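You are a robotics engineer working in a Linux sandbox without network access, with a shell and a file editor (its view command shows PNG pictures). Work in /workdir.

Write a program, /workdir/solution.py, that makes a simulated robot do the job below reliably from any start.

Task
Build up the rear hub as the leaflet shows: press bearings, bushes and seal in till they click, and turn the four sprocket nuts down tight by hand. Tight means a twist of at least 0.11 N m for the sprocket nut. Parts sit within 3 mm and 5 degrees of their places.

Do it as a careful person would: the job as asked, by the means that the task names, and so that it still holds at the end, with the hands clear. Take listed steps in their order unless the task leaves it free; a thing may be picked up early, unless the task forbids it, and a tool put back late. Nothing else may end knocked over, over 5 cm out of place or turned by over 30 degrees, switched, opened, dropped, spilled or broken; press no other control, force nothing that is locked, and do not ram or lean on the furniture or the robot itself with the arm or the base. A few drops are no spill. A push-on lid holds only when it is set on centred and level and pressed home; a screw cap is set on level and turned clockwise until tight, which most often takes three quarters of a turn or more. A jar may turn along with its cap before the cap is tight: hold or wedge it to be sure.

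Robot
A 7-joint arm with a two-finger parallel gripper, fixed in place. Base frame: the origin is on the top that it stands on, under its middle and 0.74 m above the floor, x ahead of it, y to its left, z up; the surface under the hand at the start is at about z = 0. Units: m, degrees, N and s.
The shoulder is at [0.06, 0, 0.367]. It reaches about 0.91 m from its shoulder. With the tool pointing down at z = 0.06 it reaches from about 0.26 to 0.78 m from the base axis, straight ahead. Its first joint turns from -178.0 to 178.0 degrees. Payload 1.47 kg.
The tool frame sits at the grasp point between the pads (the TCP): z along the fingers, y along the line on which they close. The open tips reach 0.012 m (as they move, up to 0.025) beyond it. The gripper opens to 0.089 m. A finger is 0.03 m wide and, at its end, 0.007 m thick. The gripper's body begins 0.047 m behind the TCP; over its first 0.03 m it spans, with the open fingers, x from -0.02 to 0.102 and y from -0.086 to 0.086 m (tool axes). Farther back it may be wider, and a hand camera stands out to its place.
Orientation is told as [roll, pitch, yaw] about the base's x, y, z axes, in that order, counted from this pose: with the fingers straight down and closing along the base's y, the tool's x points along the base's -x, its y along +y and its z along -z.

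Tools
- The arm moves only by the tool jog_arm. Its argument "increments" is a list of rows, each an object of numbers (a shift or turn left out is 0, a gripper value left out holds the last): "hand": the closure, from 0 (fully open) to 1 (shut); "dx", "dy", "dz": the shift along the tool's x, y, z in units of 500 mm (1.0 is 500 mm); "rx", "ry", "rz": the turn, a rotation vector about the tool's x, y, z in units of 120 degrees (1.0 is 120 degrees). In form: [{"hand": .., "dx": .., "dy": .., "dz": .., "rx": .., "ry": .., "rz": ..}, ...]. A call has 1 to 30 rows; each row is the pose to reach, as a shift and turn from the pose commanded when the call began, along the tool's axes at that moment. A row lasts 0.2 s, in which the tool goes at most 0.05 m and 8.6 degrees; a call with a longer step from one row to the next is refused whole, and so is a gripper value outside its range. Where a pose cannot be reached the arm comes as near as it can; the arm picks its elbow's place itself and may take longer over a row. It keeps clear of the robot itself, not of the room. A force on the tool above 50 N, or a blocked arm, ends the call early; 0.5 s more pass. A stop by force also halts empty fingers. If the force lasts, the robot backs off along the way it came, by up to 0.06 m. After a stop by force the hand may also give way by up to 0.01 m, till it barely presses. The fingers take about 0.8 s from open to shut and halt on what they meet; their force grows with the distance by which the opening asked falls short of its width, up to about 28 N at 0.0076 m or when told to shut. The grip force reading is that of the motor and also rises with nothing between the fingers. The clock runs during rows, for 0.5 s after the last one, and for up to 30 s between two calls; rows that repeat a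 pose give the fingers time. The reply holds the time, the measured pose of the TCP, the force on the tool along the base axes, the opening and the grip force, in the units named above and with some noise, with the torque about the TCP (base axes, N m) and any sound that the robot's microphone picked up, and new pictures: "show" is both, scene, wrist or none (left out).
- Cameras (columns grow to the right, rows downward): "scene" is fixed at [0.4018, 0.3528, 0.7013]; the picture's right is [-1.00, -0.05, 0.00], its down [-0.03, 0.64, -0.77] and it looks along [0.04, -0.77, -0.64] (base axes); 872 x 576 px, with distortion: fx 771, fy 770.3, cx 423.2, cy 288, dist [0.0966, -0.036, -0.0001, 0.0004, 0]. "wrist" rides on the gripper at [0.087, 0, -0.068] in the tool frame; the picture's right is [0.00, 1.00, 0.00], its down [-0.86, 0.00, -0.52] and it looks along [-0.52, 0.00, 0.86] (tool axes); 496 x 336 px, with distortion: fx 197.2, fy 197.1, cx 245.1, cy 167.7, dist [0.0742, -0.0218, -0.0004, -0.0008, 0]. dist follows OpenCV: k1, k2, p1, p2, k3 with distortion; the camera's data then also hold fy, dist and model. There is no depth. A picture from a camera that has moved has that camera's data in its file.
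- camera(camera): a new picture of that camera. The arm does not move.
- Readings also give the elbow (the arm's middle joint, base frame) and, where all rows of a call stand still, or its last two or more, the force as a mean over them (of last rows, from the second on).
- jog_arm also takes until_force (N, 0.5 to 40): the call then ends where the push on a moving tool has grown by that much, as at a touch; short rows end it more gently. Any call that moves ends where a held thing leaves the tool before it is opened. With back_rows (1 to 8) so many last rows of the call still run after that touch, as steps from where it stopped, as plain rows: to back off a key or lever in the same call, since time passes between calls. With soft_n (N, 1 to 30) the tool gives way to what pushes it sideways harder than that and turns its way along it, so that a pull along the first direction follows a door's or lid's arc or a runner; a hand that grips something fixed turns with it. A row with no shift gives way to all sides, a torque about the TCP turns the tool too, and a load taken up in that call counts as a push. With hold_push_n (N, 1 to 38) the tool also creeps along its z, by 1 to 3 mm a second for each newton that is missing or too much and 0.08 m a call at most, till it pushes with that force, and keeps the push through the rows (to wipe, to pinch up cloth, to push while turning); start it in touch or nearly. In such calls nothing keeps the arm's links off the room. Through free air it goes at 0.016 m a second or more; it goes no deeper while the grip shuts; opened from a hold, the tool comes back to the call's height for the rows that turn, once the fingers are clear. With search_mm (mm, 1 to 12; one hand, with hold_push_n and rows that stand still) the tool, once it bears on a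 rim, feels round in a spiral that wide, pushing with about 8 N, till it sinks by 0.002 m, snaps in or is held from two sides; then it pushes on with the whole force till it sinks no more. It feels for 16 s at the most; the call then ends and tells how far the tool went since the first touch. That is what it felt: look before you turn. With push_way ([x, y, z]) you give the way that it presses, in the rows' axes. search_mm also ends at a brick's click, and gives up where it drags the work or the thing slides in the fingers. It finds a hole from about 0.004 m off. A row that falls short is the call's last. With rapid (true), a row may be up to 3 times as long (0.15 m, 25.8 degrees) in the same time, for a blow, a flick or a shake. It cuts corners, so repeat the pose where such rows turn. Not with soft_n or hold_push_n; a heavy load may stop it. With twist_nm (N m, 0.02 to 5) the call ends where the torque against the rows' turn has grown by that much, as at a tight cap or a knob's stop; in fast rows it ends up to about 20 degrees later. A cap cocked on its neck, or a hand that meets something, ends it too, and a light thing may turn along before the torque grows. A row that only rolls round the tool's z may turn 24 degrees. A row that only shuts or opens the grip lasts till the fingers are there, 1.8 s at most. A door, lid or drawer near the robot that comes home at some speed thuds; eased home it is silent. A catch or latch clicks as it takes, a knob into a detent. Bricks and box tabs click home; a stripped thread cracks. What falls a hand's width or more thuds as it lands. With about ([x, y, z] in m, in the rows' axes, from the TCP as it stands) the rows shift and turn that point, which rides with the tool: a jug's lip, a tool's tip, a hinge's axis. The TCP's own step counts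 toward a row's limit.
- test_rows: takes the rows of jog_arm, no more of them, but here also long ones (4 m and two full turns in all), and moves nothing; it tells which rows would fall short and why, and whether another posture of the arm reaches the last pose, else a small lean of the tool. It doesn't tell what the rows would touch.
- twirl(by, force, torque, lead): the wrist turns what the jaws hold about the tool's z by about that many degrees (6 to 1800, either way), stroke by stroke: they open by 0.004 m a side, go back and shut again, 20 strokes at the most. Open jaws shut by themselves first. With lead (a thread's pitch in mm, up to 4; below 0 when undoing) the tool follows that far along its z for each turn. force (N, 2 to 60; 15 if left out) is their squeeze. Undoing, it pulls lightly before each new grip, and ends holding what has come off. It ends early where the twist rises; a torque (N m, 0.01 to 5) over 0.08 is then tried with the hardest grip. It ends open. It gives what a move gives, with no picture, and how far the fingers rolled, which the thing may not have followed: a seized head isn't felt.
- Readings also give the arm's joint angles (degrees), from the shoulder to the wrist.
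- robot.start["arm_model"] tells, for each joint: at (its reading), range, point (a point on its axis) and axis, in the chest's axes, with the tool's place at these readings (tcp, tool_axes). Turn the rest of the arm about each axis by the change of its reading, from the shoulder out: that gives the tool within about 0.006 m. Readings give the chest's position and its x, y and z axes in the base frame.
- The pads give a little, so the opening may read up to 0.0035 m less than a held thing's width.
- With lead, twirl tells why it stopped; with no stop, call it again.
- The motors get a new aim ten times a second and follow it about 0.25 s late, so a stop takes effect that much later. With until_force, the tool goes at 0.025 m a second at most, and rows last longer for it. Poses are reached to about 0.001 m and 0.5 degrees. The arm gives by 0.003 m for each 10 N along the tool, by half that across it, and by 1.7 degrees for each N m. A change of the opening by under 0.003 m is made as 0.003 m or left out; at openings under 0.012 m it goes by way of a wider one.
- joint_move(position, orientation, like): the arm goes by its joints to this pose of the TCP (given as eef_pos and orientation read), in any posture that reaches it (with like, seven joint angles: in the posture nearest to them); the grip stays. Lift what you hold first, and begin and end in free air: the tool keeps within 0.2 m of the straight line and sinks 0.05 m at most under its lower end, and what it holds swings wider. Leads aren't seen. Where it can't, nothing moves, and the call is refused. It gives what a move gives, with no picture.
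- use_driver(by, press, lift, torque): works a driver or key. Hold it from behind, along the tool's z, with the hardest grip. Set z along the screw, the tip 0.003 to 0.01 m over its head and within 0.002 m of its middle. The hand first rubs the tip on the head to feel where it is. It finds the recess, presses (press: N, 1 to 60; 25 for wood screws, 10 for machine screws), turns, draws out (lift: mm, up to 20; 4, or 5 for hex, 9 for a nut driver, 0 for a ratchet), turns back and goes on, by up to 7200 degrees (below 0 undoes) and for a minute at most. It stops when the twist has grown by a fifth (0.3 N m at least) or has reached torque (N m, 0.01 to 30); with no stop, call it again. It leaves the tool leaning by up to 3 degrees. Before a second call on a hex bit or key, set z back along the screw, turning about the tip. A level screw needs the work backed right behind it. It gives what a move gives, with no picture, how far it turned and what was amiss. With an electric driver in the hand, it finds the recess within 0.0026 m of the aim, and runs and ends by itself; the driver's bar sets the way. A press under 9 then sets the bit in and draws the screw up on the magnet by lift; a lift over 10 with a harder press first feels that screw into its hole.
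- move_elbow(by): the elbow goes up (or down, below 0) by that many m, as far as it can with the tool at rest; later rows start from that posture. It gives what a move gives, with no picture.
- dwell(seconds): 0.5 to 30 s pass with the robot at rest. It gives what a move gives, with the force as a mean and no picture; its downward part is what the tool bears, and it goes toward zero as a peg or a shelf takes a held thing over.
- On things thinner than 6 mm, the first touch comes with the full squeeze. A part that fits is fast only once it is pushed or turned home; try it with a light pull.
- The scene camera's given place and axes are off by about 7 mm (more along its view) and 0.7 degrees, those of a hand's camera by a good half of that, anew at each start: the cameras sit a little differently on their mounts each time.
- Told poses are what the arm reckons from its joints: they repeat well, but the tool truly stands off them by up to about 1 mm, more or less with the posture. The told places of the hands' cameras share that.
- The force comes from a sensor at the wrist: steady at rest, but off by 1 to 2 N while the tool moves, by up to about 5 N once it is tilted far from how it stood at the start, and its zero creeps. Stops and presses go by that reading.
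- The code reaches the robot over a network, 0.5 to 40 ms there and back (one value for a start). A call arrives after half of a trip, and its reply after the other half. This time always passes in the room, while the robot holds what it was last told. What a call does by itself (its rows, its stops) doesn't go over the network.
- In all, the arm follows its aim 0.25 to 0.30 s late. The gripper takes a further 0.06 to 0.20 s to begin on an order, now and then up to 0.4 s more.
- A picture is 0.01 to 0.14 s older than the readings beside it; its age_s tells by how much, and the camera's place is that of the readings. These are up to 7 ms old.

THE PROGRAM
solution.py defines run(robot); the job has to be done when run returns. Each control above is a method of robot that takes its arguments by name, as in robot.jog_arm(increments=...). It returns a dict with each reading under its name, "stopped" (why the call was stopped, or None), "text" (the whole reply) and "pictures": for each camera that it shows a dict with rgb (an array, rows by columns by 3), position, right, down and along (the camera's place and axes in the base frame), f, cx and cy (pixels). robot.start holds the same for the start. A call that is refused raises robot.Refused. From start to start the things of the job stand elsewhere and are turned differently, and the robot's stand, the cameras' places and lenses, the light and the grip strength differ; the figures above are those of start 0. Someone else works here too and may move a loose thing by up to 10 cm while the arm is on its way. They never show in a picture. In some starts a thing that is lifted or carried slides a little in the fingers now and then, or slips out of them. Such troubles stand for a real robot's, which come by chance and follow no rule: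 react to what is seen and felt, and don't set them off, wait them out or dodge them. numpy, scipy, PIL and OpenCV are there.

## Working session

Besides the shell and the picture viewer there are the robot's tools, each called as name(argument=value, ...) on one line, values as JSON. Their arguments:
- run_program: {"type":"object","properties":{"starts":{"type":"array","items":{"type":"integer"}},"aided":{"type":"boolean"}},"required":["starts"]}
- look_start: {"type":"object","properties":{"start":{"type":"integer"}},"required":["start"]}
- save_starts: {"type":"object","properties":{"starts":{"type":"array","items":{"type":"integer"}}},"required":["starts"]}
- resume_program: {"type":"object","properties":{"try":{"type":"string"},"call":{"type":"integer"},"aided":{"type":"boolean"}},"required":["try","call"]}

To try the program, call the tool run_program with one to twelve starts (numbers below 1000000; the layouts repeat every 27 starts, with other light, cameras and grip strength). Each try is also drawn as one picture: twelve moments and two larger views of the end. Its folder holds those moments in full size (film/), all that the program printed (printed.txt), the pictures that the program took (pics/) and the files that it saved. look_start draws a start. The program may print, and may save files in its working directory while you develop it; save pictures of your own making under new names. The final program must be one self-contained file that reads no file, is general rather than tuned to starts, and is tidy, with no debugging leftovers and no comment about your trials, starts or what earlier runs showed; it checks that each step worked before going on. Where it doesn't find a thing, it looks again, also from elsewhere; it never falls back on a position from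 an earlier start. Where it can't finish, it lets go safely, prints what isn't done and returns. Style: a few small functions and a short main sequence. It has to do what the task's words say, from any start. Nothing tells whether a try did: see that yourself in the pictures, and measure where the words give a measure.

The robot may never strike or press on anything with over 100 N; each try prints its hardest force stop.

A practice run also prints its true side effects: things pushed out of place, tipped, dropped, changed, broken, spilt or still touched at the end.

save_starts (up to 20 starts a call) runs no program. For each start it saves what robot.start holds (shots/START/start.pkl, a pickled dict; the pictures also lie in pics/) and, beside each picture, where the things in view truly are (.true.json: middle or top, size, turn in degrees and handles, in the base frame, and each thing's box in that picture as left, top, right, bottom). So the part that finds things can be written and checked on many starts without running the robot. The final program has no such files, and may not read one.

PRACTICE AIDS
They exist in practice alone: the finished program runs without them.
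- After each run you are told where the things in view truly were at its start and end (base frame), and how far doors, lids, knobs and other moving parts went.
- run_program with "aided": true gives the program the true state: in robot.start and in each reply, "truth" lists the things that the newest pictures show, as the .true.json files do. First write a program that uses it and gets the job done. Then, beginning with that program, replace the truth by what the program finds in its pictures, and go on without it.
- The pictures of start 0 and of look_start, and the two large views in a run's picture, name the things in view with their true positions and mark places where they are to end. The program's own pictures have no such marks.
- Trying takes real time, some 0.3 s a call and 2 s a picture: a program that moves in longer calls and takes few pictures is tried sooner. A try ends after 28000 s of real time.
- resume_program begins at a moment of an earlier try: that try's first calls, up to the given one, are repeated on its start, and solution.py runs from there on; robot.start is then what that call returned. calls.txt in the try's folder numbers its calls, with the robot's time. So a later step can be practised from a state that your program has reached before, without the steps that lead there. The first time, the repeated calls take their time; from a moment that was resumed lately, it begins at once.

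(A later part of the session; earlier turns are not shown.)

```bash
cd /workdir; cat src/25_parts.py src/26_fallen.py
```

```text
# ---------------------------------------------------------------- finding the small parts

# The axis points to the part's top. Its two ends look alike, so the clue keeps what is known of that way.
Part = namedtuple('Part', 'kind centre axis score clue', defaults=[Z])

# Tints of the coloured parts, taken relative to the board's wood.
WOOD_TINT = np.array([0.11, -0.22])
TINTS = {'grey': (-0.1, 0.19), 'orange': (0.49, -0.24), 'blue': (-0.58, 0.71), 'brown': (0.55, 0.02)}
TABLE_TINT = np.array([-0.31, 0.07])


def stands(part):
    return abs(part.axis[2]) > 0.999


def with_top(part, clue):
    """The part, taking the end that points more this way as its top."""
    return part._replace(axis=part.axis * np.copysign(1, part.axis @ (clue + 0.1 * Z)), clue=clue)


def tumbled_top(board, part):
    """Where a part's top points, by how far it has tumbled on after falling off the board."""
    spot = board.local(part.centre)
    beyond = spot - np.clip(spot, [*-BOARD_HALF, -1], [*BOARD_HALF, 1])
    lengths = beyond / (part.kind.radius + part.kind.height / 2)
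    far = np.linalg.norm(lengths)
    return Z * np.sign(1.3 + lengths[1]) + board.axes @ lengths / max(far, 0.1) * np.sign(1.8 - far)


def is_alike(part, other):
    return np.linalg.norm(part.centre - other.centre) < 0.004 and abs(part.axis @ other.axis) > 0.98


def ramp(value, low, high):
    return np.clip((value - low) / (high - low), 0, 1)


def blur(image, sigma):
    return cv2.GaussianBlur(np.float32(image), (0, 0), sigma)


def grown(mask, pixels):
    return cv2.dilate(np.uint8(mask), np.ones((2 * pixels + 1,) * 2, np.uint8)) > 0


def hull_mask(view, points):
    """The pixels that the convex hull of these points covers."""
    mask = np.zeros(view.rgb.shape[:2], np.uint8)
    points = points[(points - view.place) @ view.axes[:, 2] > 0.02]
    if len(points) > 2:
        pixels = view.project(points)
        cv2.fillConvexPoly(mask, cv2.convexHull(np.int32(np.c_[pixels.real, pixels.imag].round())), 1)
    return mask > 0


def covered(view, shapes, margin=2):
    return grown(np.any([hull_mask(view, points) for points in shapes], 0), margin)


def ground_points(view, z):
    """Where each pixel's ray meets the level z."""
    rows, columns = view.rgb.shape[:2]
    pixels = grid(np.arange(rows), np.arange(columns))[:, None, ::-1].astype(np.float32)
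    rays = np.c_[cv2.undistortPoints(pixels, view.lens, view.dist)[:, 0], np.ones(len(pixels))] @ view.axes.T
    return (view.place + rays * (view.place[2] - z) / np.maximum(-rays[:, 2:], 0.05)).reshape(rows, columns, 3)


def on_bench(board, spots, sure):
    """Which spots lie within the hull of those that surely show the board or the table."""
    cells = np.int32(board.local(spots)[..., :2] / MM + 600).clip(0, 1199)
    plan = np.zeros((1200, 1200), np.uint8)
    if sure.any():
        cv2.fillConvexPoly(plan, cv2.convexHull(cells[sure]), 1)
    return plan[cells[..., 1], cells[..., 0]] > 0


def usual_light(light, mask):
    """The brightness of the masked surface round each pixel."""
    overall = np.median(light[mask]) if mask.any() else 130
    return (cv2.blur(light * mask, (61, 61)) + 0.02 * overall) / (cv2.blur(np.float32(mask), (61, 61)) + 0.02)


def look_maps(view, board, hidden):
    """For each look of part, how much each pixel speaks for it (1) or against it (-1)."""
    low = ground_points(view, 0)
    top = off_board(board, ground_points(view, BOARD_TOP)) < 0
    wooden = top | (off_board(board, low) < 0)
    rgb = blur(view.rgb, 0.6)
    tints, light = tint(rgb), rgb.mean(2)
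    tints -= np.median(tints[top & ~hidden], 0) if (top & ~hidden).sum() > 500 else WOOD_TINT
    green = (np.linalg.norm(tints - TABLE_TINT, axis=2) < 0.08) & ~hidden & (off_board(board, low) < 0.2)
    bench = ~grown(~on_bench(board, low, ~grown(~green, 1) | wooden), 1)

    near_wood = blur(wooden, 2)
    greenness = np.clip(tints @ TABLE_TINT / (TABLE_TINT @ TABLE_TINT),
                        ramp(near_wood, 0.4, 0), ramp(near_wood, 1, 0.6))
    oddness = np.linalg.norm(tints - greenness[..., None] * TABLE_TINT, axis=2)
    plain = (oddness < 0.05) & bench & ~hidden
    to_wood = light / usual_light(light, plain & top)
    to_ground = np.where(wooden, to_wood, light / usual_light(light, plain & ~wooden))
    odd = ramp(oddness, 0.04, 0.12)
    away = {look: np.linalg.norm(tints - tone, axis=2) for look, tone in TINTS.items()}
    nearest = np.min(list(away.values()), 0)
    like = {look: ramp(d, 0.4, 0.25) * ramp(d - nearest, 0.08, 0) for look, d in away.items()}
    grey = odd * like.pop('grey')
    shaded = np.where(top, 0.42, 0.25) * ramp(to_ground, 0.85, 0.6)
    maps = {look: np.maximum(share, 0.5 * grey) for look, share in like.items()}
    maps['steel'] = np.maximum(grey, shaded) * (0.75 + 0.25 * ramp(to_wood, 0.3, 0.45))
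    maps['black'] = np.maximum(np.maximum(grey, shaded), top * ramp(to_wood, 0.55, 0.35)) * ramp(to_wood, 0.8, 0.5)
    maps = {look: np.float32((2 * share - 1) * bench) for look, share in maps.items()}
    maps['black'] += ~bench * (0.3 - 1.3 * ramp(to_wood, 0.45, 0.75))
    return maps


def rims(kind, centres, axes, eye):
    """As seen from the eye: the outline of a ring at each of these poses, and its near face's two edges."""
    to_eye = eye - centres
    height = (to_eye * axes).sum(1, keepdims=True)
    side = to_eye - height * axes + 1e-9
    up, front = np.where(height < 0, -axes, axes), unit(side)
    half = np.arccos(np.minimum(kind.radius / np.linalg.norm(side, axis=1, keepdims=True), 1))
    face_shows = np.abs(height) > kind.height / 2

    def arc(start, end, count, radius, level):
        angles = (start + (end - start) * np.linspace(0, 1, count))[..., None]
        return ((centres + level * kind.height * up)[:, None]
                + radius * (np.cos(angles) * front[:, None] + np.sin(angles) * np.cross(up, front)[:, None]))

    far = arc(-half, half, 11, kind.radius, -0.5)
    near = arc(half, np.where(face_shows, 2 * np.pi - half, -half), 15, kind.radius, 0.5)
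    share = np.linspace(0.2, 1, 5)[:, None]
    outline = np.concatenate([far, far[:, -1:] + share[:-1] * (near[:, :1] - far[:, -1:]),
                              near, near[:, -1:] + share * (far[:, :1] - near[:, -1:])], 1)
    return outline, arc(-half, half, 9, kind.radius, 0.5), arc(0 * half, 2 * np.pi, 15, kind.bore, 0.5), face_shows[:, 0]


def clipped_by_board(board, points, eye):
    """Moves the points that the board hides to its edge; also tells which those are."""
    through = board.local(eye + (points - eye) * (eye[2] - BOARD_TOP) / (eye[2] - points[..., 2:]))
    beyond = np.abs(through[..., :2]) - BOARD_HALF
    hidden = (points[..., 2] < BOARD_TOP - MM) & (np.abs(beyond.max(-1) + 0.025) < 0.025)
    through[..., :2] -= np.sign(through[..., :2]) * beyond * (beyond == beyond.max(-1, keepdims=True))
    return np.where(hidden[..., None], board.world(through), points), hidden


class Evidence:
    """What one wrist picture tells of loose parts."""

    def __init__(self, view, board, maps, hidden):
        self.view, self.board, self.maps, self.known = view, board, maps, np.ones(hidden.shape, np.float32)
        self.forget(hidden)

    def forget(self, mask):
        """Takes pixels that something else explains out of the account."""
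        self.known[mask] = 0
        self.maps = {look: image * self.known for look, image in self.maps.items()}
        self.sums = {look: image.cumsum(1) - image / 2 for look, image in self.maps.items()}

    def within(self, look, loops):
        """The sum of a look's map within each closed loop of pixels, by Green's theorem."""
        last = self.known.shape[1] - 1
        middle, rise = (loops[:, 1:] + loops[:, :-1]) / 2, np.diff(loops.imag)
        rim, axis = (sample(self.sums[look], np.clip(column, 0, last) + 1j * middle.imag)
                     for column in (middle.real, middle.real.mean(1, keepdims=True)))
        return ((rim - axis) * rise).sum(1) * np.sign((middle.real * rise).sum(1))

    def along(self, lines, weight=1):
        """The length of each line of pixels that runs on edges."""
        middle, step = (lines[:, 1:] + lines[:, :-1]) / 2, np.diff(lines)
        return (self.view.edge_match(middle, step) * np.abs(step) * sample(self.known, middle) * weight).sum(1)

    def support(self, kind, centres, axes):
        """How much of the picture (square mm) a part at each of these poses explains."""
        view = self.view
        outline, face, bore, face_shows = rims(kind, centres, axes, view.place)
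        outline, hidden = clipped_by_board(self.board, outline, view.place)
        outline, face, bore = view.project(outline), view.project(face), view.project(bore)
        pixel = np.maximum((centres - view.place) @ view.axes[:, 2], 0.05) / view.lens[0, 0] / MM
        area = self.within(kind.look, outline) - face_shows * np.minimum(self.within(kind.look, bore), 0)
        length = self.along(outline, ~hidden[:, 1:]) + face_shows * (self.along(face) + 1.5 * self.along(bore))
        return area * pixel ** 2 + 2 * length * pixel

    def outline(self, part):
        return rims(part.kind, part.centre[None], part.axis[None], self.view.place)[0][0]

    def surroundings(self, part):
        """How much the pixels just outside a part look like it, -1 to 1."""
        outline = self.outline(part)
        return sample(self.maps[part.kind.look], self.view.project(outline + 0.005 * unit(outline - part.centre))).mean()

    def sight(self, centres):
        """How well this picture shows these spots, 0 to 1."""
        pixels = self.view.project(centres[:, None] + 0.012 * heading(np.arange(0, 360, 45)))
        return sample(self.known, pixels).mean(1) * ramp(np.linalg.norm(centres - self.view.place, axis=1), 0.45, 0.15)


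def resting(kind, poses):
    """Centres and axes of a part at rest; a pose is x, y, the floor's z, and the bearing and tilt of its axis."""
    tilt = np.radians(poses[:, 4:])
    axes = np.sin(tilt) * heading(poses[:, 3]) + np.cos(tilt) * Z
    return poses[:, :3] + Z * (kind.radius * np.abs(np.sin(tilt)) + kind.height / 2 * np.abs(np.cos(tilt))), axes


def pose_scores(evidence, weights, kind, poses):
    """The pictures' support for each pose, less what speaks against the part resting so."""
    board = evidence[0].board
    centres, axes = resting(kind, poses)
    support = sum(w * e.support(kind, centres, axes) for e, w in zip(evidence, weights))
    level = heading(poses[:, 3] + 90)
    ring = heading(np.arange(0, 360, 15)) * kind.radius
    ring = ring[:, :1] * level[:, None] + ring[:, 1:2] * np.cross(axes, level)[:, None]
    body = np.concatenate([(centres + share * kind.height * axes)[:, None] + ring for share in (-0.5, 0, 0.5)], 1)
    clear = np.maximum(off_board(board, body), body[..., 2] - BOARD_TOP).min(1) / MM
    overhang = (poses[:, 2] > 0) * off_board(board, centres) / MM
    leaning = poses[:, 4] % 90 != 0
    wrong = np.maximum([-clear - 1, overhang - 1, leaning * (clear - 2)], 0)
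    return support - 15 * (wrong ** 2).sum(0) - 40 * leaning


def climb(score, pose, stride):
    """Pattern search for the best pose near this one."""
    moves = grid(*[[0, -1, 1] if s else [0] for s in stride]) * stride
    for _ in range(30):
        scores = score(pose + moves)
        pose = pose + moves[scores.argmax()]
        if scores.argmax() == 0:
            moves = moves / 2
            if moves[:, 0].max() < 0.2 * MM:
                break
    return scores.max(), pose


def postures(board, spot):
    """The ways a part may rest near a spot: floor, bearings, tilt, and the search's strides in these two."""
    edge = off_board(board, spot)
    floors = [z for z, there in ((0, edge > -0.025), (BOARD_TOP, edge < 0.025)) if there]
    ways = [(z, [0], 0, [0, 0]) for z in floors] + [(z, range(0, 180, 20), 90, [10, 0]) for z in floors]
    return ways + [(0, range(0, 360, 45), 37, [14, 8])] * int(abs(edge - 0.01) < 0.035)


def fit_part(evidence, kinds, spot):
    """The kind and pose that best explain what the pictures show round a spot; None if nothing does."""
    sights = np.array([e.sight(spot[None])[0] for e in evidence])
    best = [i for i in np.argsort(-sights)[:4] if sights[i] > 0.15 * sights.max()]
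    if not best:
        return None
    evidence, weights = [evidence[i] for i in best], sights[best] / sights[best].sum()
    ray = spot - evidence[0].view.place
    seeds = []
    for kind, (floor, bearings, tilt, stride) in product(kinds, postures(evidence[0].board, spot)):
        height = resting(kind, np.array([[0, 0, floor, 0, tilt]]))[0][0, 2]
        x, y, _ = spot + ray * (height - spot[2]) / ray[2]
        shifts = steps(0.8, 0.27) * max(kind.radius, kind.height / 2)
        poses = grid(x + shifts, y + shifts, [floor], bearings, [tilt])
        score = partial(pose_scores, evidence, weights, kind)
        scores = score(poses)
        seeds.append((scores.max(), kind, score, poses[scores.argmax()], [2 * MM, 2 * MM, 0, *stride]))
    fits = [(*climb(*seed[2:]), seed[1]) for seed in sorted(seeds, key=lambda seed: -seed[0])[:5]]
    score, pose, kind = max(fits, key=lambda fit: fit[0])
    centres, axes = resting(kind, pose[None])
    part = Part(kind, centres[0], axes[0], score / (4 * kind.radius ** 2 / MM ** 2))
    alone = sum(w * e.surroundings(part) for e, w in zip(evidence, weights)) < 0.1
    before_leaflet = evidence[0].board.local(part.centre)[1] < BOARD_HALF[1]
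    return part if alone and before_leaflet and part.score > 0.24 else None


def centred(part, view):
    """A standing part with its centre set by the edges on its top face."""
    top = part.centre[2] + part.kind.height / 2
    spots = grid(steps(0.002, 0.0002), steps(0.002, 0.0002), [0]) + at_height(part.centre, 0)
    match = outline_match([view], circles(*[(radius, top) for radius in part.kind.edges]), spots)
    return part._replace(centre=at_height(spots[match.argmax()], part.centre[2])) if match.max() > 0.4 else part


def likely_spots(evidence, look, spots):
    """The spots where the pictures agree on a blob of this look, the clearest first."""
    sights = np.array([e.sight(spots) for e in evidence])
    blobs = np.array([sample(blur(np.maximum(e.maps[look], 0), 3.5), e.view.project(spots)) for e in evidence])
    strength = (blobs * sights).sum(0) / (sights.sum(0) + 0.1)
    peaks = []
    while strength.max() > 0.13 and len(peaks) < 25:
        peaks.append(spots[strength.argmax()])
        strength[gap(spots, peaks[-1]) < 0.016] = 0
    return peaks


def find_parts(evidence, kinds, spots):
    """All small parts of these kinds that the pictures show among these spots."""
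    spots = spots + np.outer(floor_under(evidence[0].board, spots) + 0.011, Z)
    parts = []
    for looks in (['blue'], ['orange'], ['brown'], ['black', 'steel']):
        alike = [kind for kind in kinds if kind.look in looks]
        for spot in likely_spots(evidence, looks[-1], spots) if alike else []:
            if all(gap(spot, part.centre) > part.kind.radius + 0.005 for part in parts):
                part = fit_part(evidence, alike, spot)
                if part and all(gap(part.centre, other.centre) > other.kind.radius for other in parts):
                    parts.append(part)
                    for e in evidence:
                        e.forget(covered(e.view, [e.outline(part)], 1))
    return parts


# ---------------------------------------------------------------- finding what has fallen on other things

def plain_maps(view, board):
    """Like look_maps, for a part that may lie on the hub."""
    rgb = blur(view.rgb, 0.6)
    tints, light = tint(rgb), rgb.mean(2)
    wood = (off_board(board, ground_points(view, BOARD_TOP)) < 0) & (np.linalg.norm(tints - WOOD_TINT, axis=2) < 0.15)
    tints -= np.median(np.r_[tints[wood], [WOOD_TINT]], 0)
    light /= np.median(np.r_[light[wood], 140])
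    red, blue = np.moveaxis(tints, 2, 0)
    grey = ramp(blue, 0.02, 0.1) * ramp(np.abs(red), 0.27, 0.2)
    like = {look: ramp(np.linalg.norm(tints - tone, axis=2), 0.4, 0.25) for look, tone in TINTS.items()}
    like.update(orange=np.maximum(like['orange'], grey / 2), blue=np.maximum(like['blue'], grey / 2),
                gold=ramp(red + blue, -0.04, -0.12) * ramp(np.abs(red), 0.2, 0.13),
                iron=grey * ramp(light, 0.85, 0.65), black=ramp(light, 0.6, 0.3) * ramp(red, -0.27, -0.2),
                steel=np.maximum(grey, ramp(red + blue, -0.08, 0) * ramp(light, 0.85, 0.7) * ramp(red, 0.3, 0.15)))
    return {look: np.float32(2 * share - 1) for look, share in like.items()}


def leans(poses):
    """The turns of poses given as a place and the x and y of a rotation vector."""
    return turn(poses[:, 3:5] @ [X, Y], 1)


def fit_freely(evidence, kind, spots):
    """A part at any lean, with its middle near one of these spots."""
    def score(poses):
        return np.mean([e.support(kind, poses[:, :3], leans(poses) @ Z) for e in evidence], 0)

    strength = 0
    for e in evidence:
        size = kind.radius * e.view.lens[0, 0] / np.linalg.norm(spots.mean(0) - e.view.place)
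        strength += sample(blur(np.maximum(e.maps[kind.look], 0), 0.7 * size), e.view.project(spots))
    turns = grid(steps(90, 22.5), steps(90, 22.5))
    poses = np.array([np.r_[pair] for pair in product(spots[np.argsort(-strength)[:120]], turns[gap(turns, Z) < 100])])
    fits = [climb(score, seed, [kind.radius / 8] * 3 + [8, 8]) for seed in poses[np.argsort(-score(poses))[:40:10]]]
    support, pose = max(fits, key=lambda fit: fit[0])
    return Part(kind, pose[:3], leans(pose[None])[0] @ Z, support / (4 * kind.radius ** 2 / MM ** 2))


def fit_edges(views, outline, part):
    """Refines a large part's pose by an outline round its middle; gives the part and its turn about its axis."""
    def match(poses):
        points = outline[:, None] @ (leans(poses) @ turn(Z * poses[:, 5:], 1)).transpose(0, 2, 1) + poses[:, None, :3]
        seen = [(view, *view.project(points)) for view in views]
        return np.mean([view.edge_match(pixels, ahead - pixels).mean(1) for view, pixels, ahead in seen], 0)

    first = np.r_[part.centre, lean_of(part)[:2], 0]
    poses = first + grid(*[steps(0.002, 0.002)] * 2, steps(0.008, 0.002), *[steps(4, 4)] * 2, steps(44, 4))
    scores = np.concatenate([match(batch) for batch in np.array_split(poses, 20)])
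    score, pose = climb(match, poses[scores.argmax()], [MM] * 3 + [2] * 3)
    return Part(part.kind, pose[:3], leans(pose[None])[0] @ Z, score), pose[5]


def lean_of(part):
    """The rotation vector that takes the vertical to a part's axis."""
    return np.cross(Z, part.axis) * np.degrees(1 / np.sinc(np.arccos(min(part.axis[2], 1)) / np.pi))
```

```bash
cd /workdir; cat src/28_hand.py src/30_bench.py src/35_arm.py src/40_plan.py
```

```text
# ---------------------------------------------------------------- the hand's shape

OPEN = 0.0888
CAMERA = np.array([0.087, 0, -0.068])
SIGHT = np.array([-0.517, 0, 0.856])


def tip_reach(width):
    """How far the fingertips stand out beyond the TCP at this opening."""
    return np.sqrt(0.055 ** 2 - (width / 2 - 0.0089) ** 2) - 0.030


def finger_shape(width):
    """Points on the two fingers and their links, in the tool's frame."""
    points = [(x * half, width / 2 + y * thick, tip_reach(width) - back)
              for back, half, thick in ((0, 0.015, 0.007), (0.008, 0.015, 0.007), (0.016, 0.015, 0.008),
                                        (0.026, 0.015, 0.010), (0.036, 0.016, 0.018), (0.046, 0.017, 0.029),
                                        (0.055, 0.017, 0.042), (0.07, 0.017, 0.042))
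              for x in (-1, -0.5, 0, 0.5, 1) for y in (0, 0.5, 1)]
    return np.array([points, np.multiply(points, [1, -1, 1])])


def block(half_x, half_y, backs, x=0.0):
    return grid(x + np.linspace(-half_x, half_x, 4), np.linspace(-half_y, half_y, 5), -np.array(backs))


BODY_SHAPE = np.concatenate([block(0.02, 0.038, [0.047]), block(0.03, 0.045, [0.077, 0.1]),
                             block(0.038, 0.045, [0.125, 0.15, 0.18, 0.21]), block(0.045, 0.05, [0.24, 0.28, 0.31]),
                             block(0.016, 0.016, [0.057, 0.097], x=0.088),
                             block(0.011, 0.018, [0.085, 0.106, 0.128], x=-0.049)])


# ---------------------------------------------------------------- what stands where

Drum = namedtuple('Drum', 'centre axis radius height')

STAND_LOW, STAND_HIGH = np.array([-0.14, -0.12, 0.06]), np.array([0.14, 0.22, 0.10])
SHOULDER = np.array([0.06, 0, 0])


def drum(centre, radius, low, high):
    return Drum(at_height(centre, (low + high) / 2), Z, radius, high - low)


def drum_of(part):
    return Drum(part.centre, part.axis, part.kind.radius, part.kind.height)


def drum_points(d):
    """Points on a drum's two rims."""
    across = unit(np.cross(d.axis, [0.6, 0.8, 0.1]))
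    ring = d.radius * heading(np.arange(0, 360, 12))[:, :2] @ [across, np.cross(d.axis, across)]
    return np.concatenate([d.centre + end * d.height * d.axis + ring for end in (-0.5, 0.5)])


def outward(point):
    """The bearing of a point from the arm's first joint."""
    return bearing(point - SHOULDER)


PEDESTAL, COLUMN = drum(0 * Z, 0.115, 0, 0.06), drum(SHOULDER, 0.075, 0.1, 0.38)


# The bulk of a large thing is a list of upright drums: place, radius and top.
HUB_BULK = [(CENTRE, 0.079, 0.074), (CENTRE, 0.064, 0.096), (CENTRE, 0.0125, HUB_TOP)]
MOUNTED_BULK = HUB_BULK + [(CENTRE, 0.065, 0.110), (CENTRE, 0.0295, BOSS_TOP), (CENTRE, 0.0137, BOSS_TOP),
                           *[(place, 0.004, 0.129) for place in STUDS]]
WHEEL_BULK = MOUNTED_BULK + [(CENTRE, 0.077, 0.116)]


class Piece:
    """A large thing on the board: its frame, edges and bulk; for a loose one also its kind and its middle's height."""

    def __init__(self, board, usual_spot, outline, bulk, kind=None, middle=None):
        self.outline, self.bulk, self.kind, self.middle = outline, bulk, kind, middle
        self.frame = Frame(*board.world([*usual_spot, 0])[:2], board.yaw)

    @property
    def top(self):
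        return at_height(self.frame.origin, self.outline[0, :, 2].max())

    @property
    def ring(self):
        return Part(self.kind, at_height(self.frame.origin, self.middle), Z, 1)

    def drums(self):
        return [drum(self.frame.world(place), radius, BOARD_TOP, top) for place, radius, top in self.bulk]

    def rest_at(self, centre):
        rise = centre[2] - self.middle
        self.frame, self.middle, self.outline = Frame(*centre[:2], self.frame.yaw), centre[2], self.outline + rise * Z
        self.bulk = [(place, radius, top + rise) for place, radius, top in self.bulk]


class Bench:
    """The board, the hub and the loose parts, as last seen."""

    def __init__(self, board):
        self.to_fit = list(LEAFLET)
        self.lay_out(board)

    def lay_out(self, board):
        """Takes the large things to be at their usual spots on this board, until they are seen."""
        self.board, self.parts = board, []
        self.hub = Piece(board, [0, 0.07], HUB_OUTLINE, HUB_BULK)
        self.carrier = Piece(board, [0.22, 0.075], CARRIER_OUTLINE, [(CENTRE, 0.065, 0.048), (CENTRE, 0.057, 0.068)],
                             CARRIER, 0.0325)
        self.sprocket = Piece(board, [-0.215, 0.05], SPROCKET_OUTLINE, [(CENTRE, 0.077, 0.039)], SPROCKET, 0.035)
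        battens = Piece(board, [-0.215, 0.05], None, [(CENTRE, 0.082, 0.030)])
        self.pieces = [self.hub, self.carrier, self.sprocket, battens]

    def loose(self, kind):
        return [part for part in self.parts if part.kind is kind]

    def kinds_left(self):
        return list(dict.fromkeys(self.to_fit))

    def drums(self, but=None):
        return ([d for piece in self.pieces if piece is not but for d in piece.drums()]
                + [drum_of(part) for part in self.parts if part is not but] + [PEDESTAL, COLUMN])

    def forget(self, thing):
        self.parts = [part for part in self.parts if part is not thing]
        self.pieces = [piece for piece in self.pieces if piece is not thing]

    def clearance(self, points, but=None):
        """The distance from each point to the nearest thing, leaving one out."""
        centres, axes, radii, heights = (np.array(column) for column in zip(*self.drums(but)))
        offsets = points[:, None] - centres
        along = np.einsum('pdi,di->pd', offsets, axes)
        across = np.sqrt(np.maximum(np.einsum('pdi,pdi->pd', offsets, offsets) - along ** 2, 0))
        u, v, z = self.board.local(points).T
        return np.min([np.maximum(across - radii, np.abs(along) - heights / 2).min(1), z + MM,
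                       np.maximum(off_board(self.board, points), z + MM - BOARD_TOP),
                       np.maximum(STAND_LOW - points, points - STAND_HIGH).max(1),
                       np.max([0.87 * (0.175 + 0.55 * z - v), z - 0.3, np.abs(u) - 0.27], 0)], 0)

    def free_spots(self, radius):
        """Spots on the board for a thing of this radius, the roomiest within easy reach first."""
        more = max(radius - 0.025, 0)
        spots = self.board.world(grid(steps(0.27 - more, 0.015), steps(0.045, 0.015) - 0.06 + more, [BOARD_TOP]))
        room = np.min([gap(spots, d.centre) - d.radius - 0.5 * d.height for d in self.drums()], 0) - more
        stand = np.maximum(STAND_LOW - spots, spots - STAND_HIGH)[:, :2].max(1) - more
        return spots[np.argsort(np.maximum(np.abs(gap(spots, SHOULDER) - 0.48), 0.1) - np.minimum(room, 0.05)
                                + 0.1 * np.abs(self.board.local(spots)[:, 1] + 0.07) + (np.minimum(room, stand) < 0.01))]


# ---------------------------------------------------------------- the arm

DOWN = np.diag([-1.0, 1.0, -1.0])


class Pose(namedtuple('Pose', 'p R')):
    """The TCP's place and the tool's axes."""

    def shifted(self, shift):
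        return Pose(self.p + shift, self.R)

    def back(self, distance):
        return self.shifted(-distance * self.R[:, 2])

    def world(self, points):
        return points @ self.R.T + self.p

    def local(self, points):
        return (points - self.p) @ self.R


def tool_axes(facing, tilt=0):
    """The camera's side points to this bearing, and the fingers lean that way from straight down."""
    return turn(Z, facing + 180) @ DOWN @ turn(Y, tilt)


class Arm:
    """The robot's controls in terms of poses in the base frame."""

    def __init__(self, robot, bench):
        self.robot, self.bench, self.load, self.sounds = robot, bench, None, Counter()
        model, chest = robot.start['arm_model'], np.array(robot.start['chest position'])
        self.home, self.limits = np.array(model['at']), np.array(model['range'])
        self.pivots, self.axles = np.array(model['point']) + chest, unit(np.array(model['axis']))
        self.tool = Pose(np.array(model['tcp']) + chest, np.array(model['tool_axes']).T)
        self.note(robot.start)

    def note(self, reply, aim=None):
        """Takes in the readings, and the pose that is now commanded if the call went through."""
        self.reply, self.width, self.joints = reply, reply['width'], np.array(reply['joint angles'])
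        self.pose = Pose(np.array(reply['eef_pos']),
                         Rotation.from_euler('xyz', reply['orientation'], degrees=True).as_matrix() @ DOWN)
        self.aim = aim if aim and not reply['stopped'] else self.pose
        self.sounds.update(str(reply.get('heard')).split(', '))
        if reply.get('heard'): log('HEARD', reply['heard'])  # DEBUG

    @property
    def tips(self):
        """The height of the fingertips when they point straight down."""
        return self.pose.p[2] - tip_reach(self.width)

    def forward(self, joints):
        """The tool's pose, and a point on each joint's axis and its direction."""
        whole, shift, pivots, axles = np.eye(3), np.zeros(3), [], []
        for pivot, axle, spin in zip(self.pivots, self.axles, turn(self.axles, (joints - self.home)[:, None])):
            pivots.append(whole @ pivot + shift)
            axles.append(whole @ axle)
            shift, whole = shift + whole @ (pivot - spin @ pivot), whole @ spin
        return Pose(whole @ self.tool.p + shift, whole @ self.tool.R), np.array(pivots), np.array(axles)

    def solve(self, pose):
        """Joint angles in an easy posture for this pose, or None."""
        ahead = outward(pose.back(0.15).p)
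        joints = np.array([ahead, 20, 0, 115, 0, 45, wrap(ahead - bearing(pose.R[:, 1]) - 90)])
        ease = np.array([1, 1, 0.3, 1, 0.8, 1, 1])
        for _ in range(30):
            now, pivots, axles = self.forward(joints)
            error = np.r_[pose.p - now.p, 0.3 * Rotation.from_matrix(pose.R @ now.R.T).as_rotvec()]
            if error @ error < 1e-7:
                easy = 30 < joints[3] < 176 and np.all(np.abs(joints[[2, 4, 6]]) < [45, 115, 165])
                return joints if easy else None
            slopes = np.r_[np.cross(axles, now.p - pivots).T, 0.3 * axles.T] * ease
            step = slopes.T @ np.linalg.solve(slopes @ slopes.T + (1e-5 + 0.1 * error @ error) * np.eye(6), error)
            joints = np.clip(joints + np.degrees(ease * step), *(self.limits + [3, -3]).T)
        return None

    def room(self, joints, hand, but=None):
        """The least clearance of the forearm, the gripper's body and these points of the hand."""
        pose, pivots, _ = self.forward(joints)
        forearm = np.r_[np.linspace(pivots[3], pivots[5], 6), np.linspace(pivots[5], pose.back(0.27).p, 3)]
        points = np.concatenate([forearm, pose.world(BODY_SHAPE), pose.world(hand)])
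        margins = np.repeat([0.055, 0.004, 0], [len(forearm), len(BODY_SHAPE), len(hand)])
        return (self.bench.clearance(points, but) - margins).min()

    def hand(self):
        return np.concatenate([*finger_shape(self.width), *([] if self.load is None else [self.load])])

    def fits(self, pose, hand, margin, but=None):
        """Whether the arm reaches this pose with so much room."""
        if self.bench.clearance(pose.world(hand), but).min() < margin:
            return False
        joints = self.solve(pose)
        return joints is not None and self.room(joints, hand, but) >= margin - 0.001

    def raised(self, pose, height):
        """A reachable pose over this one, at least so high."""
        inward = heading(outward(pose.p)) * np.sign(0.45 - gap(pose.p, SHOULDER))
        above = (pose.shifted(max(height - pose.p[2], 0) * Z + pull * inward) for pull in np.arange(0, 0.13, 0.02))
        return next((p for p in above if self.solve(p) is not None), None)

    def is_clear(self, route, margin):
        """Whether there is so much room all along a route, except just where it begins and ends."""
        hand = self.hand()
        path = np.concatenate([np.linspace(start, end, int(np.abs(end - start).max() / 3) + 6)
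                               for start, end in zip(route, route[1:])])
        rooms = np.array([self.room(joints, hand) for joints in path])
        leeway = [rooms[end] - 0.002 + 0.001 * np.abs(path - path[end]).max(1) for end in (0, -1)]
        return np.all(rooms >= np.minimum(margin, np.minimum(*leeway)))

    def travel(self, goal):
        """Goes to a pose by the joints, as high on the way as it takes to pass everything."""
        ahead = outward(goal.p)
        detour = Pose(SHOULDER + 0.42 * heading(ahead) + 0.24 * Z, tool_axes(ahead))
        for by_way_of, margin, height in product(([], [detour]), (0.02, 0.005), (0, 0.12, 0.16, 0.2, 0.25, 0.32)):
            up, down = ([self.raised(end, height)] if end.p[2] < height - 0.01 else [] for end in (self.pose, goal))
            stops = up + by_way_of + down + [goal]
            route = [None if stop is None else self.solve(stop) for stop in stops]
            if all(joints is not None for joints in route) and self.is_clear([self.joints] + route, margin):
                try:
                    for stop, joints in zip(stops, route):
                        self.swing(stop, joints)
                    return
                except self.robot.Refused as refusal:
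                    log('refused', refusal, stop.p, joints)  # DEBUG
                    continue
        raise Lost('there is no clear way for the arm')

    def swing(self, pose, joints):
        angles = Rotation.from_matrix(pose.R @ DOWN).as_euler('xyz', degrees=True)
        self.note(self.robot.joint_move(position=pose.p.tolist(), orientation=angles.tolist(), like=joints.tolist()),
                  pose)
        if np.abs(self.joints - joints).max() > 8 or self.reply['stopped']: log('posture', joints, self.joints, self.reply['stopped'])  # DEBUG
        self.check_load()
        if np.linalg.norm(self.pose.p - pose.p) > 0.02:
            raise Lost('the arm was stopped on its way')

    def move(self, pose, step=0.025, **options):
        """Goes straight to a nearby pose; tells how far short of it the tool stopped."""
        shift = self.aim.local(pose.p)
        spin = Rotation.from_matrix(self.aim.R.T @ pose.R).as_rotvec(degrees=True)
        count = int(min(30, 1 + max(np.linalg.norm(shift) / step, np.linalg.norm(spin) / 8)))
        rows = [dict(zip(('dx', 'dy', 'dz', 'rx', 'ry', 'rz'), (np.r_[shift / 0.5, spin / 120] * share).tolist()))
                for share in np.arange(1, count + 1) / count]
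        self.note(self.robot.jog_arm(increments=rows, **options), pose)
        if self.reply['stopped'] and not options: log('stopped', self.reply['stopped'])  # DEBUG
        self.check_load()
        return np.linalg.norm(pose.p - self.pose.p)

    def feel(self, pose, force, step=0.005):
        """Goes gently toward a pose till the tool meets this force."""
        return self.move(pose, step, until_force=force)

    def search(self, force, reach):
        """Feels round for the hole under what is held, and pushes it in."""
        self.note(self.robot.jog_arm(increments=[{}] * 2, hold_push_n=force, search_mm=reach / MM,
                                     push_way=(-self.pose.R[2]).tolist()))
        self.check_load()

    def grip(self, width):
        self.load = None
        self.note(self.robot.jog_arm(increments=[{'hand': float(np.clip(1 - width / OPEN, 0, 1))}] * 2), self.aim)

    def hold(self, points):
        """Notes that the fingers now carry the thing that these points (tool frame) lie on."""
        self.load, self.held_width, self.held_force = points, self.width, self.reply['finger_force']

    def check_load(self):
        if self.load is not None and (self.width < 0.6 * self.held_width or 'left the tool' in str(self.reply['stopped'])
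                                      or self.reply['finger_force'] < 0.4 * self.held_force):
            log('lost load', self.width, self.reply['finger_force'], self.pose.p, self.reply['text'][-300:])  # DEBUG
            self.load = None
            raise Lost('the part slipped in the fingers')

    def lift(self, height):
        """Lifts what is held straight up, after sliding it out from under the robot's stand if need be."""
        hand, start = self.hand(), self.pose.shifted(0.009 * Z)
        slides = [0 * Z] + [far * heading(way) for far in (0.02, 0.04, 0.06, 0.08, 0.1) for way in range(0, 360, 20)]
        floor = min(0.004, self.bench.clearance(start.world(hand)).min() - 0.001)

        def is_free(slide):
            path = np.r_[np.linspace(0 * Z, slide, 5), np.linspace(slide, slide + height * Z, 8)]
            return all(self.bench.clearance(start.world(hand) + shift).min() > floor for shift in path)

        slide = next(filter(is_free, slides), 0 * Z)
        if slide.any():
            self.move(start)
            self.move(start.shifted(slide), step=0.012)
        self.move(self.raised(start.shifted(slide), start.p[2] + height) or start.shifted(slide + height * Z), step=0.012)


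# ---------------------------------------------------------------- choosing grasps

# A grasp, the opening before it, and the tilt at which to stand the part down (None: it can go straight in).
Grasp = namedtuple('Grasp', 'pose width opening set_tilt')
TILTS = np.arange(-35, 61, 5)
HOVER = 0.06
NOT_UPRIGHT = 13    # the least cost of a grasp from which a part can only be laid on its side


def fingers(grasp):
    return np.concatenate([*finger_shape(grasp.width), *finger_shape(grasp.opening)])


def first_that_fits(arm, grasps, thing, hover=HOVER):
    """The first grasp that the arm can come to; roomy ones are preferred to the next few."""
    reach = {}

    def can_reach(pose):
        key = tuple(pose.R.round(2).flat) + tuple((pose.p / 0.01).round())
        if key not in reach:
            reach[key] = arm.solve(pose) is not None and arm.solve(pose.back(hover)) is not None
        return reach[key]

    found = []
    for cost, grasp in sorted(grasps, key=lambda entry: entry[0]):
        if found and cost > min(total for total, _ in found):
            break
        hand = fingers(grasp)
        points = grasp.pose.world(hand)
        room = arm.bench.clearance(points, thing).min()
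        way_in = (grasp.pose.back(share * hover) for share in (0, 0.3, 0.6, 1))
        if room > 0.0015 and can_reach(grasp.pose) and all(arm.fits(pose, hand, 0.0015, thing) for pose in way_in):
            aside = arm.bench.clearance(points + 0.004 * Z, thing).min()
            found.append((cost + 1.5 * ramp(aside, 0.005, 0.0015), grasp))
    if not found:
        raise Lost('the fingers cannot get at the part')
    return min(found, key=lambda entry: entry[0])[1]


def covered_length(line, behind_tip, aside):
    """How much of a line of contact (tool frame) lies well on the pads when its middle is placed so."""
    across_tip, across_side = np.abs(unit(line)[[0, 2]])
    share = np.linspace(-0.475, 0.475, 20)
    x, back = aside + share * line[0], behind_tip - share * line[2]
    on_pad = (np.abs(x) < 0.015 - 0.003 * across_side) & (back > 0.0025 * across_tip) & (back < 0.028)
    return on_pad.mean() * np.linalg.norm(line)


def tipping_angle(kind):
    return np.degrees(np.arctan2(kind.radius, kind.height / 2))


def set_down_cost(held, width):
    """The best tilt of the tool to set a held part down at, upright or else lying, and its cost."""
    kind, angles = held.kind, np.radians(TILTS)
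    up = np.c_[np.sin(angles), 0 * angles, -np.cos(angles)]
    lean = np.arccos((up @ held.axis).clip(-1, 1))
    bottom = up @ held.centre - kind.radius * np.sin(lean) - kind.height / 2 * np.abs(np.cos(lean))
    drop = np.maximum(bottom + 0.015 * np.abs(up[:, 0]) - tip_reach(width) * up[:, 2] + MM, 0)
    lean = np.degrees(lean)
    cost = np.where(lean < 0.6 * tipping_angle(kind), 4 + (lean / 15) ** 2, NOT_UPRIGHT + np.abs(90 - lean) / 3)
    cost += drop / 0.002 + np.abs(TILTS - 5) / 50
    return TILTS[cost.argmin()], cost.min()


def small_part_grasps(part):
    """Grasps with their costs: the upright ones that suit the hub come first."""
    kind, ahead = part.kind, outward(part.centre)
    if stands(part):
        facings, tilts = ahead + steps(150, 15), [0, 10, 20, 30, 40, 50, 60, -15, -30]
    else:
        facings, tilts = bearing(part.axis) + np.arange(0, 360, 15), TILTS
    for facing, tilt in product(facings, tilts):
        axes = tool_axes(facing, tilt)
        axis = part.axis @ axes
        by_faces = abs(axis[1]) > 0.99
        if abs(axis[1]) > 0.14 and not by_faces:
            continue
        width, line = (kind.height, 2 * kind.radius * Z) if by_faces else (2 * kind.radius, kind.height * axis)
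        effort = abs(wrap(facing - ahead)) / 150 + abs(tilt) / 50 + 20 * abs(axis[1]) * (not by_faces)
        nominal = kind.hold - kind.height / 2
        holds = product(steps(0.012, 0.003), [nominal, -0.006, -0.003, 0, 0.0015, 0.003, 0.0045, 0.006, 0.009, 0.012])
        for aside, depth in holds:
            length = covered_length(line, depth, aside)
            if length < min(0.3 * kind.height, 0.008):
                continue
            centre = np.array([aside, 0, tip_reach(width) - depth])
            if axis[2] < -0.999 and tilt == 0 and aside == 0 and depth == nominal:
                set_tilt, cost = None, 0
            else:
                set_tilt, cost = set_down_cost(part._replace(centre=centre, axis=axis), width)
                cost += abs(aside) / 0.012 + 3 * ramp(length, min(kind.height, 0.014), 0)
            pose = Pose(part.centre - axes @ centre, axes)
            yield cost + effort, Grasp(pose, width, width + 0.013, set_tilt)
            yield cost + effort + 1, Grasp(pose, width, width + 0.007, set_tilt)


def carrier_grasps(piece):
    """By the boss, closing between the studs; the tool leans out where it is far."""
    frame = piece.frame
    for quarter, skew, tilt in product(range(4), (0, -12, 12), (0, 6, 12, 18, 24)):
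        facing = frame.yaw + 90 * quarter + skew
        axes, aside = tool_axes(facing, tilt), -0.006 * ramp(tilt, 0, 18)
        corner = 0.0497 + (0.015 + aside) * np.sin(np.radians(tilt))
        pose = Pose(at_height(frame.origin, corner) - axes @ [aside, 0, tip_reach(0.058)], axes)
        cost = tilt / 6 + abs(skew) / 12 + abs(wrap(facing - outward(frame.origin))) / 90
        yield cost, Grasp(pose, 0.058, 0.07, tilt)


def sprocket_grasps(piece):
    """By the wall, with one finger in the hole."""
    frame, depth = piece.frame, min(0.0025, piece.middle - BOARD_TOP - 0.0008)
    for side, way, tilt in product(range(0, 360, 15), (-90, 90), (0, 20, -20, 40, -40)):
        wall, facing = frame.world(0.0505 * heading(side) + piece.middle * Z), frame.yaw + side + way
        pose = Pose(wall, tool_axes(facing, tilt)).back(tip_reach(0.05) - depth - 0.004 * abs(tilt) / 20)
        cost = 20 * abs(gap(wall, SHOULDER) - 0.45) + abs(wrap(side, 90)) / 45 + abs(wrap(facing - outward(wall))) / 200
        yield cost + abs(tilt) / 8, Grasp(pose, 0.05, 0.062, tilt)


def leaning_grasps(grasps, level, part):
    """The grasps of a level ring, for the ring as it leans."""
    lean = turn(lean_of(part), 1)
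    for cost, grasp in grasps:
        pose = Pose(part.centre + lean @ (grasp.pose.p - level.centre), lean @ grasp.pose.R)
        yield cost + 15 * (1 + pose.R[2, 2]), grasp._replace(pose=pose)


def viewpoints(target, side, distance):
    """Poses from which the wrist camera shows a target, those that see it from this side first."""
    options = []
    for swing, tilt in product(steps(150, 30), range(-30, 61, 10)):
        axes = tool_axes(outward(target) + swing, tilt)
        for up, right in product((0, 12, 24), (0, -20, 20)):
            ray = axes @ unit(turn(Y, up) @ SIGHT + np.tan(np.radians(right)) * Y)
            miss = np.degrees(np.arccos(np.clip(-ray @ unit(side), -1, 1)))
            cost = miss + abs(swing) / 10 + abs(up - 6) / 3 + abs(right) / 3 + abs(tilt - 10) / 10
            options.append((cost, Pose(target - distance * ray - axes @ CAMERA, axes)))
    return [pose for _, pose in sorted(options, key=lambda option: option[0])]
```

```bash
cd /workdir; cat src/45_eyes.py src/60_main.py
```

```text
# ---------------------------------------------------------------- looking

def look_alikes(kind, kinds):
    return [other for other in kinds if other is kind or {other.look, kind.look} <= {'black', 'steel'}]


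class Eyes:
    """Takes pictures with the wrist camera and keeps the bench up to date."""

    def __init__(self, arm):
        self.arm, self.bench, self.mount = arm, arm.bench, np.zeros(6)

    def view(self):
        """A picture from where the hand is, less what the hand and its load cover."""
        arm = self.arm
        reply = arm.robot.camera(camera='wrist')
        TRUTH[0] = reply.get('truth') or []; keep(reply['pictures']['wrist'], arm)  # DEBUG
        view = View(reply['pictures']['wrist'], self.mount)
        shapes = [finger[i:i + 30] for finger in finger_shape(arm.width) for i in range(0, len(finger) - 15, 15)]
        shapes += [block(0.03, 0.045, [0.045, 0.06])] + ([] if arm.load is None else [arm.load])
        view.blank(covered(view, [arm.pose.world(shape) for shape in shapes]))
        return view

    def evidence(self, view, known=()):
        """What a picture shows beside the large things and these known parts."""
        drums = [d for piece in self.bench.pieces for d in piece.drums()] + [drum(0.02 * (X + Y), 0.135, 0, 0.06)]
        shapes = [drum_points(d) for d in drums] + [grid(*np.c_[STAND_LOW, STAND_HIGH])]
        board, hidden = self.bench.board, covered(view, shapes) | (view.shown == 0)
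        evidence = Evidence(view, board, look_maps(view, board, hidden), hidden)
        if known:
            evidence.forget(covered(view, [drum_points(drum_of(part)) for part in known], 0))
        return evidence

    def look(self, target, side=Z, distance=0.24, but=None):
        """A picture of a spot, from as near to this side as the arm can get a clear sight."""
        arm, hand = self.arm, self.arm.hand()
        for pose in viewpoints(target, side, distance):
            sight = np.linspace(pose.world(CAMERA), target, 12)[:-2]
            if self.bench.clearance(sight, but).min() > 0.005 and arm.fits(pose, hand, 0.03):
                arm.travel(pose)
                return self.view()
        raise Lost('the camera cannot be brought to a spot')

    def look_round(self, target, ways, distance, but):
        """Pictures of a spot from several sides."""
        views = []
        for way in ways:
            with suppress(Lost):
                views.append(self.look(target, Z + 0.65 * heading(outward(target) + way), distance, but))
        return views

    def scan(self, row):
        """Pictures all along the board, at this distance from its middle line."""
        targets = self.bench.board.world(grid(np.linspace(-0.3, 0.36, 6), [row], [BOARD_TOP]))
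        views = []
        for target in sorted(targets, key=lambda t: gap(t, min(targets[[0, -1]], key=partial(gap, self.arm.pose.p)))):
            with suppress(Lost):
                views.append(self.look(target, Z + 0.25 * heading(outward(target)), 0.26))
        return views

    def first_sight_of_hub(self):
        hub = self.bench.hub
        for shift in (0, 0.08, -0.08):
            target = hub.top + shift * self.bench.board.axes[:, 0]
            view = self.look(target, Z + 0.6 * heading(outward(target)), 0.23, hub)
            match, frame, mount = find_hub_roughly(view, target)
            log('hub roughly', match, frame.pose, mount)  # DEBUG
            if match > 0.45:
                hub.frame, self.mount = frame, mount
                return view
        raise Trouble('the hub is not in sight')

    def get_bearings(self):
        """Calibrates the wrist camera on the hub and the board, and finds everything."""
        bench, hub = self.bench, self.bench.hub
        self.arm.grip(0)
        hub_views = [self.first_sight_of_hub()]
        for swing in (110, -110):
            axes = tool_axes(outward(hub.top) + swing)
            self.arm.travel(Pose(hub.top - axes @ (CAMERA + 0.16 * SIGHT), axes))
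            hub_views.append(self.view())
        views = self.scan(FRONT_ROW)
        frame, board, self.mount = calibrate(hub_views, views, hub.frame, bench.board, self.mount)
        log('calibrated', frame.pose, board.pose, self.mount)  # DEBUG
        bench.lay_out(board)
        bench.hub.frame = frame
        self.locate(bench.sprocket)
        self.locate(bench.carrier)
        self.take_stock(views)

    def take_stock(self, views):
        """Finds the loose small parts in these pictures; those seen before are taken to be the same way up."""
        bench = self.bench
        spots = bench.board.world(grid(steps(0.48, 0.003), steps(0.24, 0.003) - 0.08, [0]))
        spots = spots[np.maximum(STAND_LOW - spots, spots - STAND_HIGH)[:, :2].max(1) > 0]
        found, known = find_parts([self.evidence(view) for view in views], bench.kinds_left(), spots), bench.parts
        tops = [tumbled_top(bench.board, part) for part in found]
        moves = np.array([[gap(new.centre, old.centre) + 9 * (new.kind != old.kind) for old in known] for new in found])
        for i, j in zip(*linear_sum_assignment(np.sqrt(moves.reshape(len(found), len(known))))):
            if moves[i, j] < 0.6:
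                tops[i] = known[j].clue + found[i].centre - known[j].centre
        bench.parts = [with_top(part, top) for part, top in zip(found, tops)]
        for part in self.bench.parts: log('  ', brief(part))  # DEBUG

    def survey(self, *rows):
        self.arm.grip(0)
        self.take_stock([view for row in rows for view in self.scan(row)])

    def confirm(self, piece):
        """Whether a picture from here shows a large thing about where it was; notes its exact place."""
        frame = piece.frame
        match, found = find_outline([self.view()], piece.outline, frame.origin, 0.01, frame.yaw + steps(6, 3))
        log('confirm', pname(piece), match, (found.pose - frame.pose) * [1e3, 1e3, 1], 'yaw', found.yaw, true_near(found.origin, pname(piece)))  # DEBUG
        if match > GOOD_MATCH:
            piece.frame = found
        return match > GOOD_MATCH

    def locate(self, piece):
        """Whether a large thing stands level near where it was, seen from several sides if need be; notes its place."""
        frame, ahead = piece.frame, outward(piece.top)
        for lean, way in ((0.3, 0), (0.5, 90), (0.5, -90), (0.5, 180)):
            with suppress(Lost):
                view = self.look(piece.top, Z + lean * heading(ahead + way), 0.21, piece)
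                match, found = find_outline([view], piece.outline, frame.origin, 0.12, frame.yaw + steps(45, 5))
                log('locate', pname(piece), match, (found.pose - frame.pose) * [1e3, 1e3, 1], 'yaw', found.yaw, true_near(found.origin, pname(piece)))  # DEBUG
                if match > GOOD_MATCH:
                    piece.frame = found
                    return True
        return False

    def refit(self, part, views):
        """The part as these pictures show it, or None where they do not; notes it on the bench."""
        self.bench.forget(part)
        evidence = [self.evidence(view, self.bench.parts) for view in views]
        seen = fit_part(evidence, look_alikes(part.kind, self.bench.kinds_left()), part.centre)
        if seen:
            seen = with_top(centred(seen, views[-1]) if stands(seen) else seen, part.clue)
        log('refit', len(views), brief(seen), seen and ((seen.centre - part.centre) * 1e3).round(1), true_near((seen or part).centre))  # DEBUG
        self.bench.parts.append(seen or part)
        return seen

    def find_fallen(self, kind, target, distance, spots):
        """A part at any lean, seen from all round, less the hub's own small features; also gives the pictures."""
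        board, hub = self.bench.board, self.bench.hub
        self.arm.grip(0)
        views = self.look_round(target, (0, 100, -100, 180), distance, hub)
        if len(views) < 2:
            raise Lost('the camera cannot be brought round a spot')
        features = [drum_points(drum(hub.frame.world(place), radius, top - 0.013, top))
                    for place, radius, top in hub.bulk if radius < 0.015]
        evidence = [Evidence(view, board, plain_maps(view, board), covered(view, features, 1) | (view.shown == 0))
                    for view in views]
        part = fit_freely(evidence, kind, spots)
        log('fallen', brief(part), true_near(part.centre))  # DEBUG
        return part, views

    def search_hub(self, kind):
        """Looks for a small part that has dropped on the hub."""
        hub, reach = self.bench.hub, steps(0.072, 0.004)
        spots = grid(reach, reach, steps(0.02, 0.004))
        part, _ = self.find_fallen(kind, hub.top, 0.2, hub.top + spots[gap(spots, CENTRE) < 0.073])
        if part.score > 0.33 and gap(part.centre, hub.top) < 0.08 and part.centre[2] > HUB_TOP - 0.015:
            self.bench.parts.append(with_top(part, Z))

    def search_board(self, piece):
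        """Looks for the carrier or the sprocket, however it has come to lie."""
        bench, kind = self.bench, piece.kind
        spots = bench.board.world(grid(steps(0.32, 0.01), steps(0.15, 0.01), steps(0.06, 0.01) + 0.08))
        target = (piece.top + bench.hub.top) / 2
        for distance in (0.32, 0.27):
            bench.parts = [part for part in bench.parts if part.kind is not kind]
            part, views = self.find_fallen(kind, target, distance, spots)
            target = part.centre
        part, yaw = fit_edges(views, piece.outline - piece.middle * Z, with_top(part, Z))
        log('edges', brief(part), 'yaw', yaw, true_near(part.centre, pname(piece)))  # DEBUG
        if part.score < 0.3:
            raise Lost(f'the {kind.name} is not in sight')
        piece.frame = Frame(*part.centre[:2], yaw)
        bench.parts.append(part)
        return part


# ---------------------------------------------------------------- the job

def see_board(robot):
    """The board's frame from the scene camera; the arm draws back if it is in the way. None if it is not found."""
    picture = robot.start['pictures']['scene']
    for _ in range(3):
        board = find_board(View(picture))
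        if board:
            return board
        picture = robot.jog_arm(increments=[{'dz': -0.05}, {'dz': -0.1}], show='scene')['pictures']['scene']
    return None


def persist(step, hand):
    """Runs a step, anew after each mishap."""
    for attempt in range(8):
        try:
            if attempt:
                hand.recover()
            return step()
        except (Lost, hand.arm.robot.Refused) as mishap:
            print('Trying again:', mishap)
            log('AGAIN', mishap)  # DEBUG
    raise Trouble('too many mishaps')


def run(robot):
    robot = Counted(robot)  # DEBUG
    if RESUME: globals()["see_board"] = lambda r: Frame(0, 0, 0)  # DEBUG
    board = see_board(robot)
    if not board:
        return print('The parts board is not in sight. Nothing is done.')
    bench = Bench(board)
    arm = Arm(robot, bench)
    CLOCK[0] = arm  # DEBUG
    eyes = Eyes(arm)
    hand = Hand(arm, eyes)
    fitter = Fitter(hand)
    if RESUME: resumed(fitter)  # DEBUG
    if TRIAL: return TRIAL(fitter)  # DEBUG
    try:
        persist(eyes.get_bearings, hand)
        for step in fitter.steps():
            checkpoint(fitter)  # DEBUG
            persist(step, hand)
            del bench.to_fit[0]
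    except Trouble as trouble:
        print(f'Stopped: {trouble}.')
        with suppress(Trouble, robot.Refused):
            hand.let_go()
    arm.move(arm.pose.shifted(0.05 * Z))
    left = fitter.faults + [kind.name for kind in bench.to_fit]
    print('Not done: ' + ', '.join(left) if left else 'The hub is built.')
```

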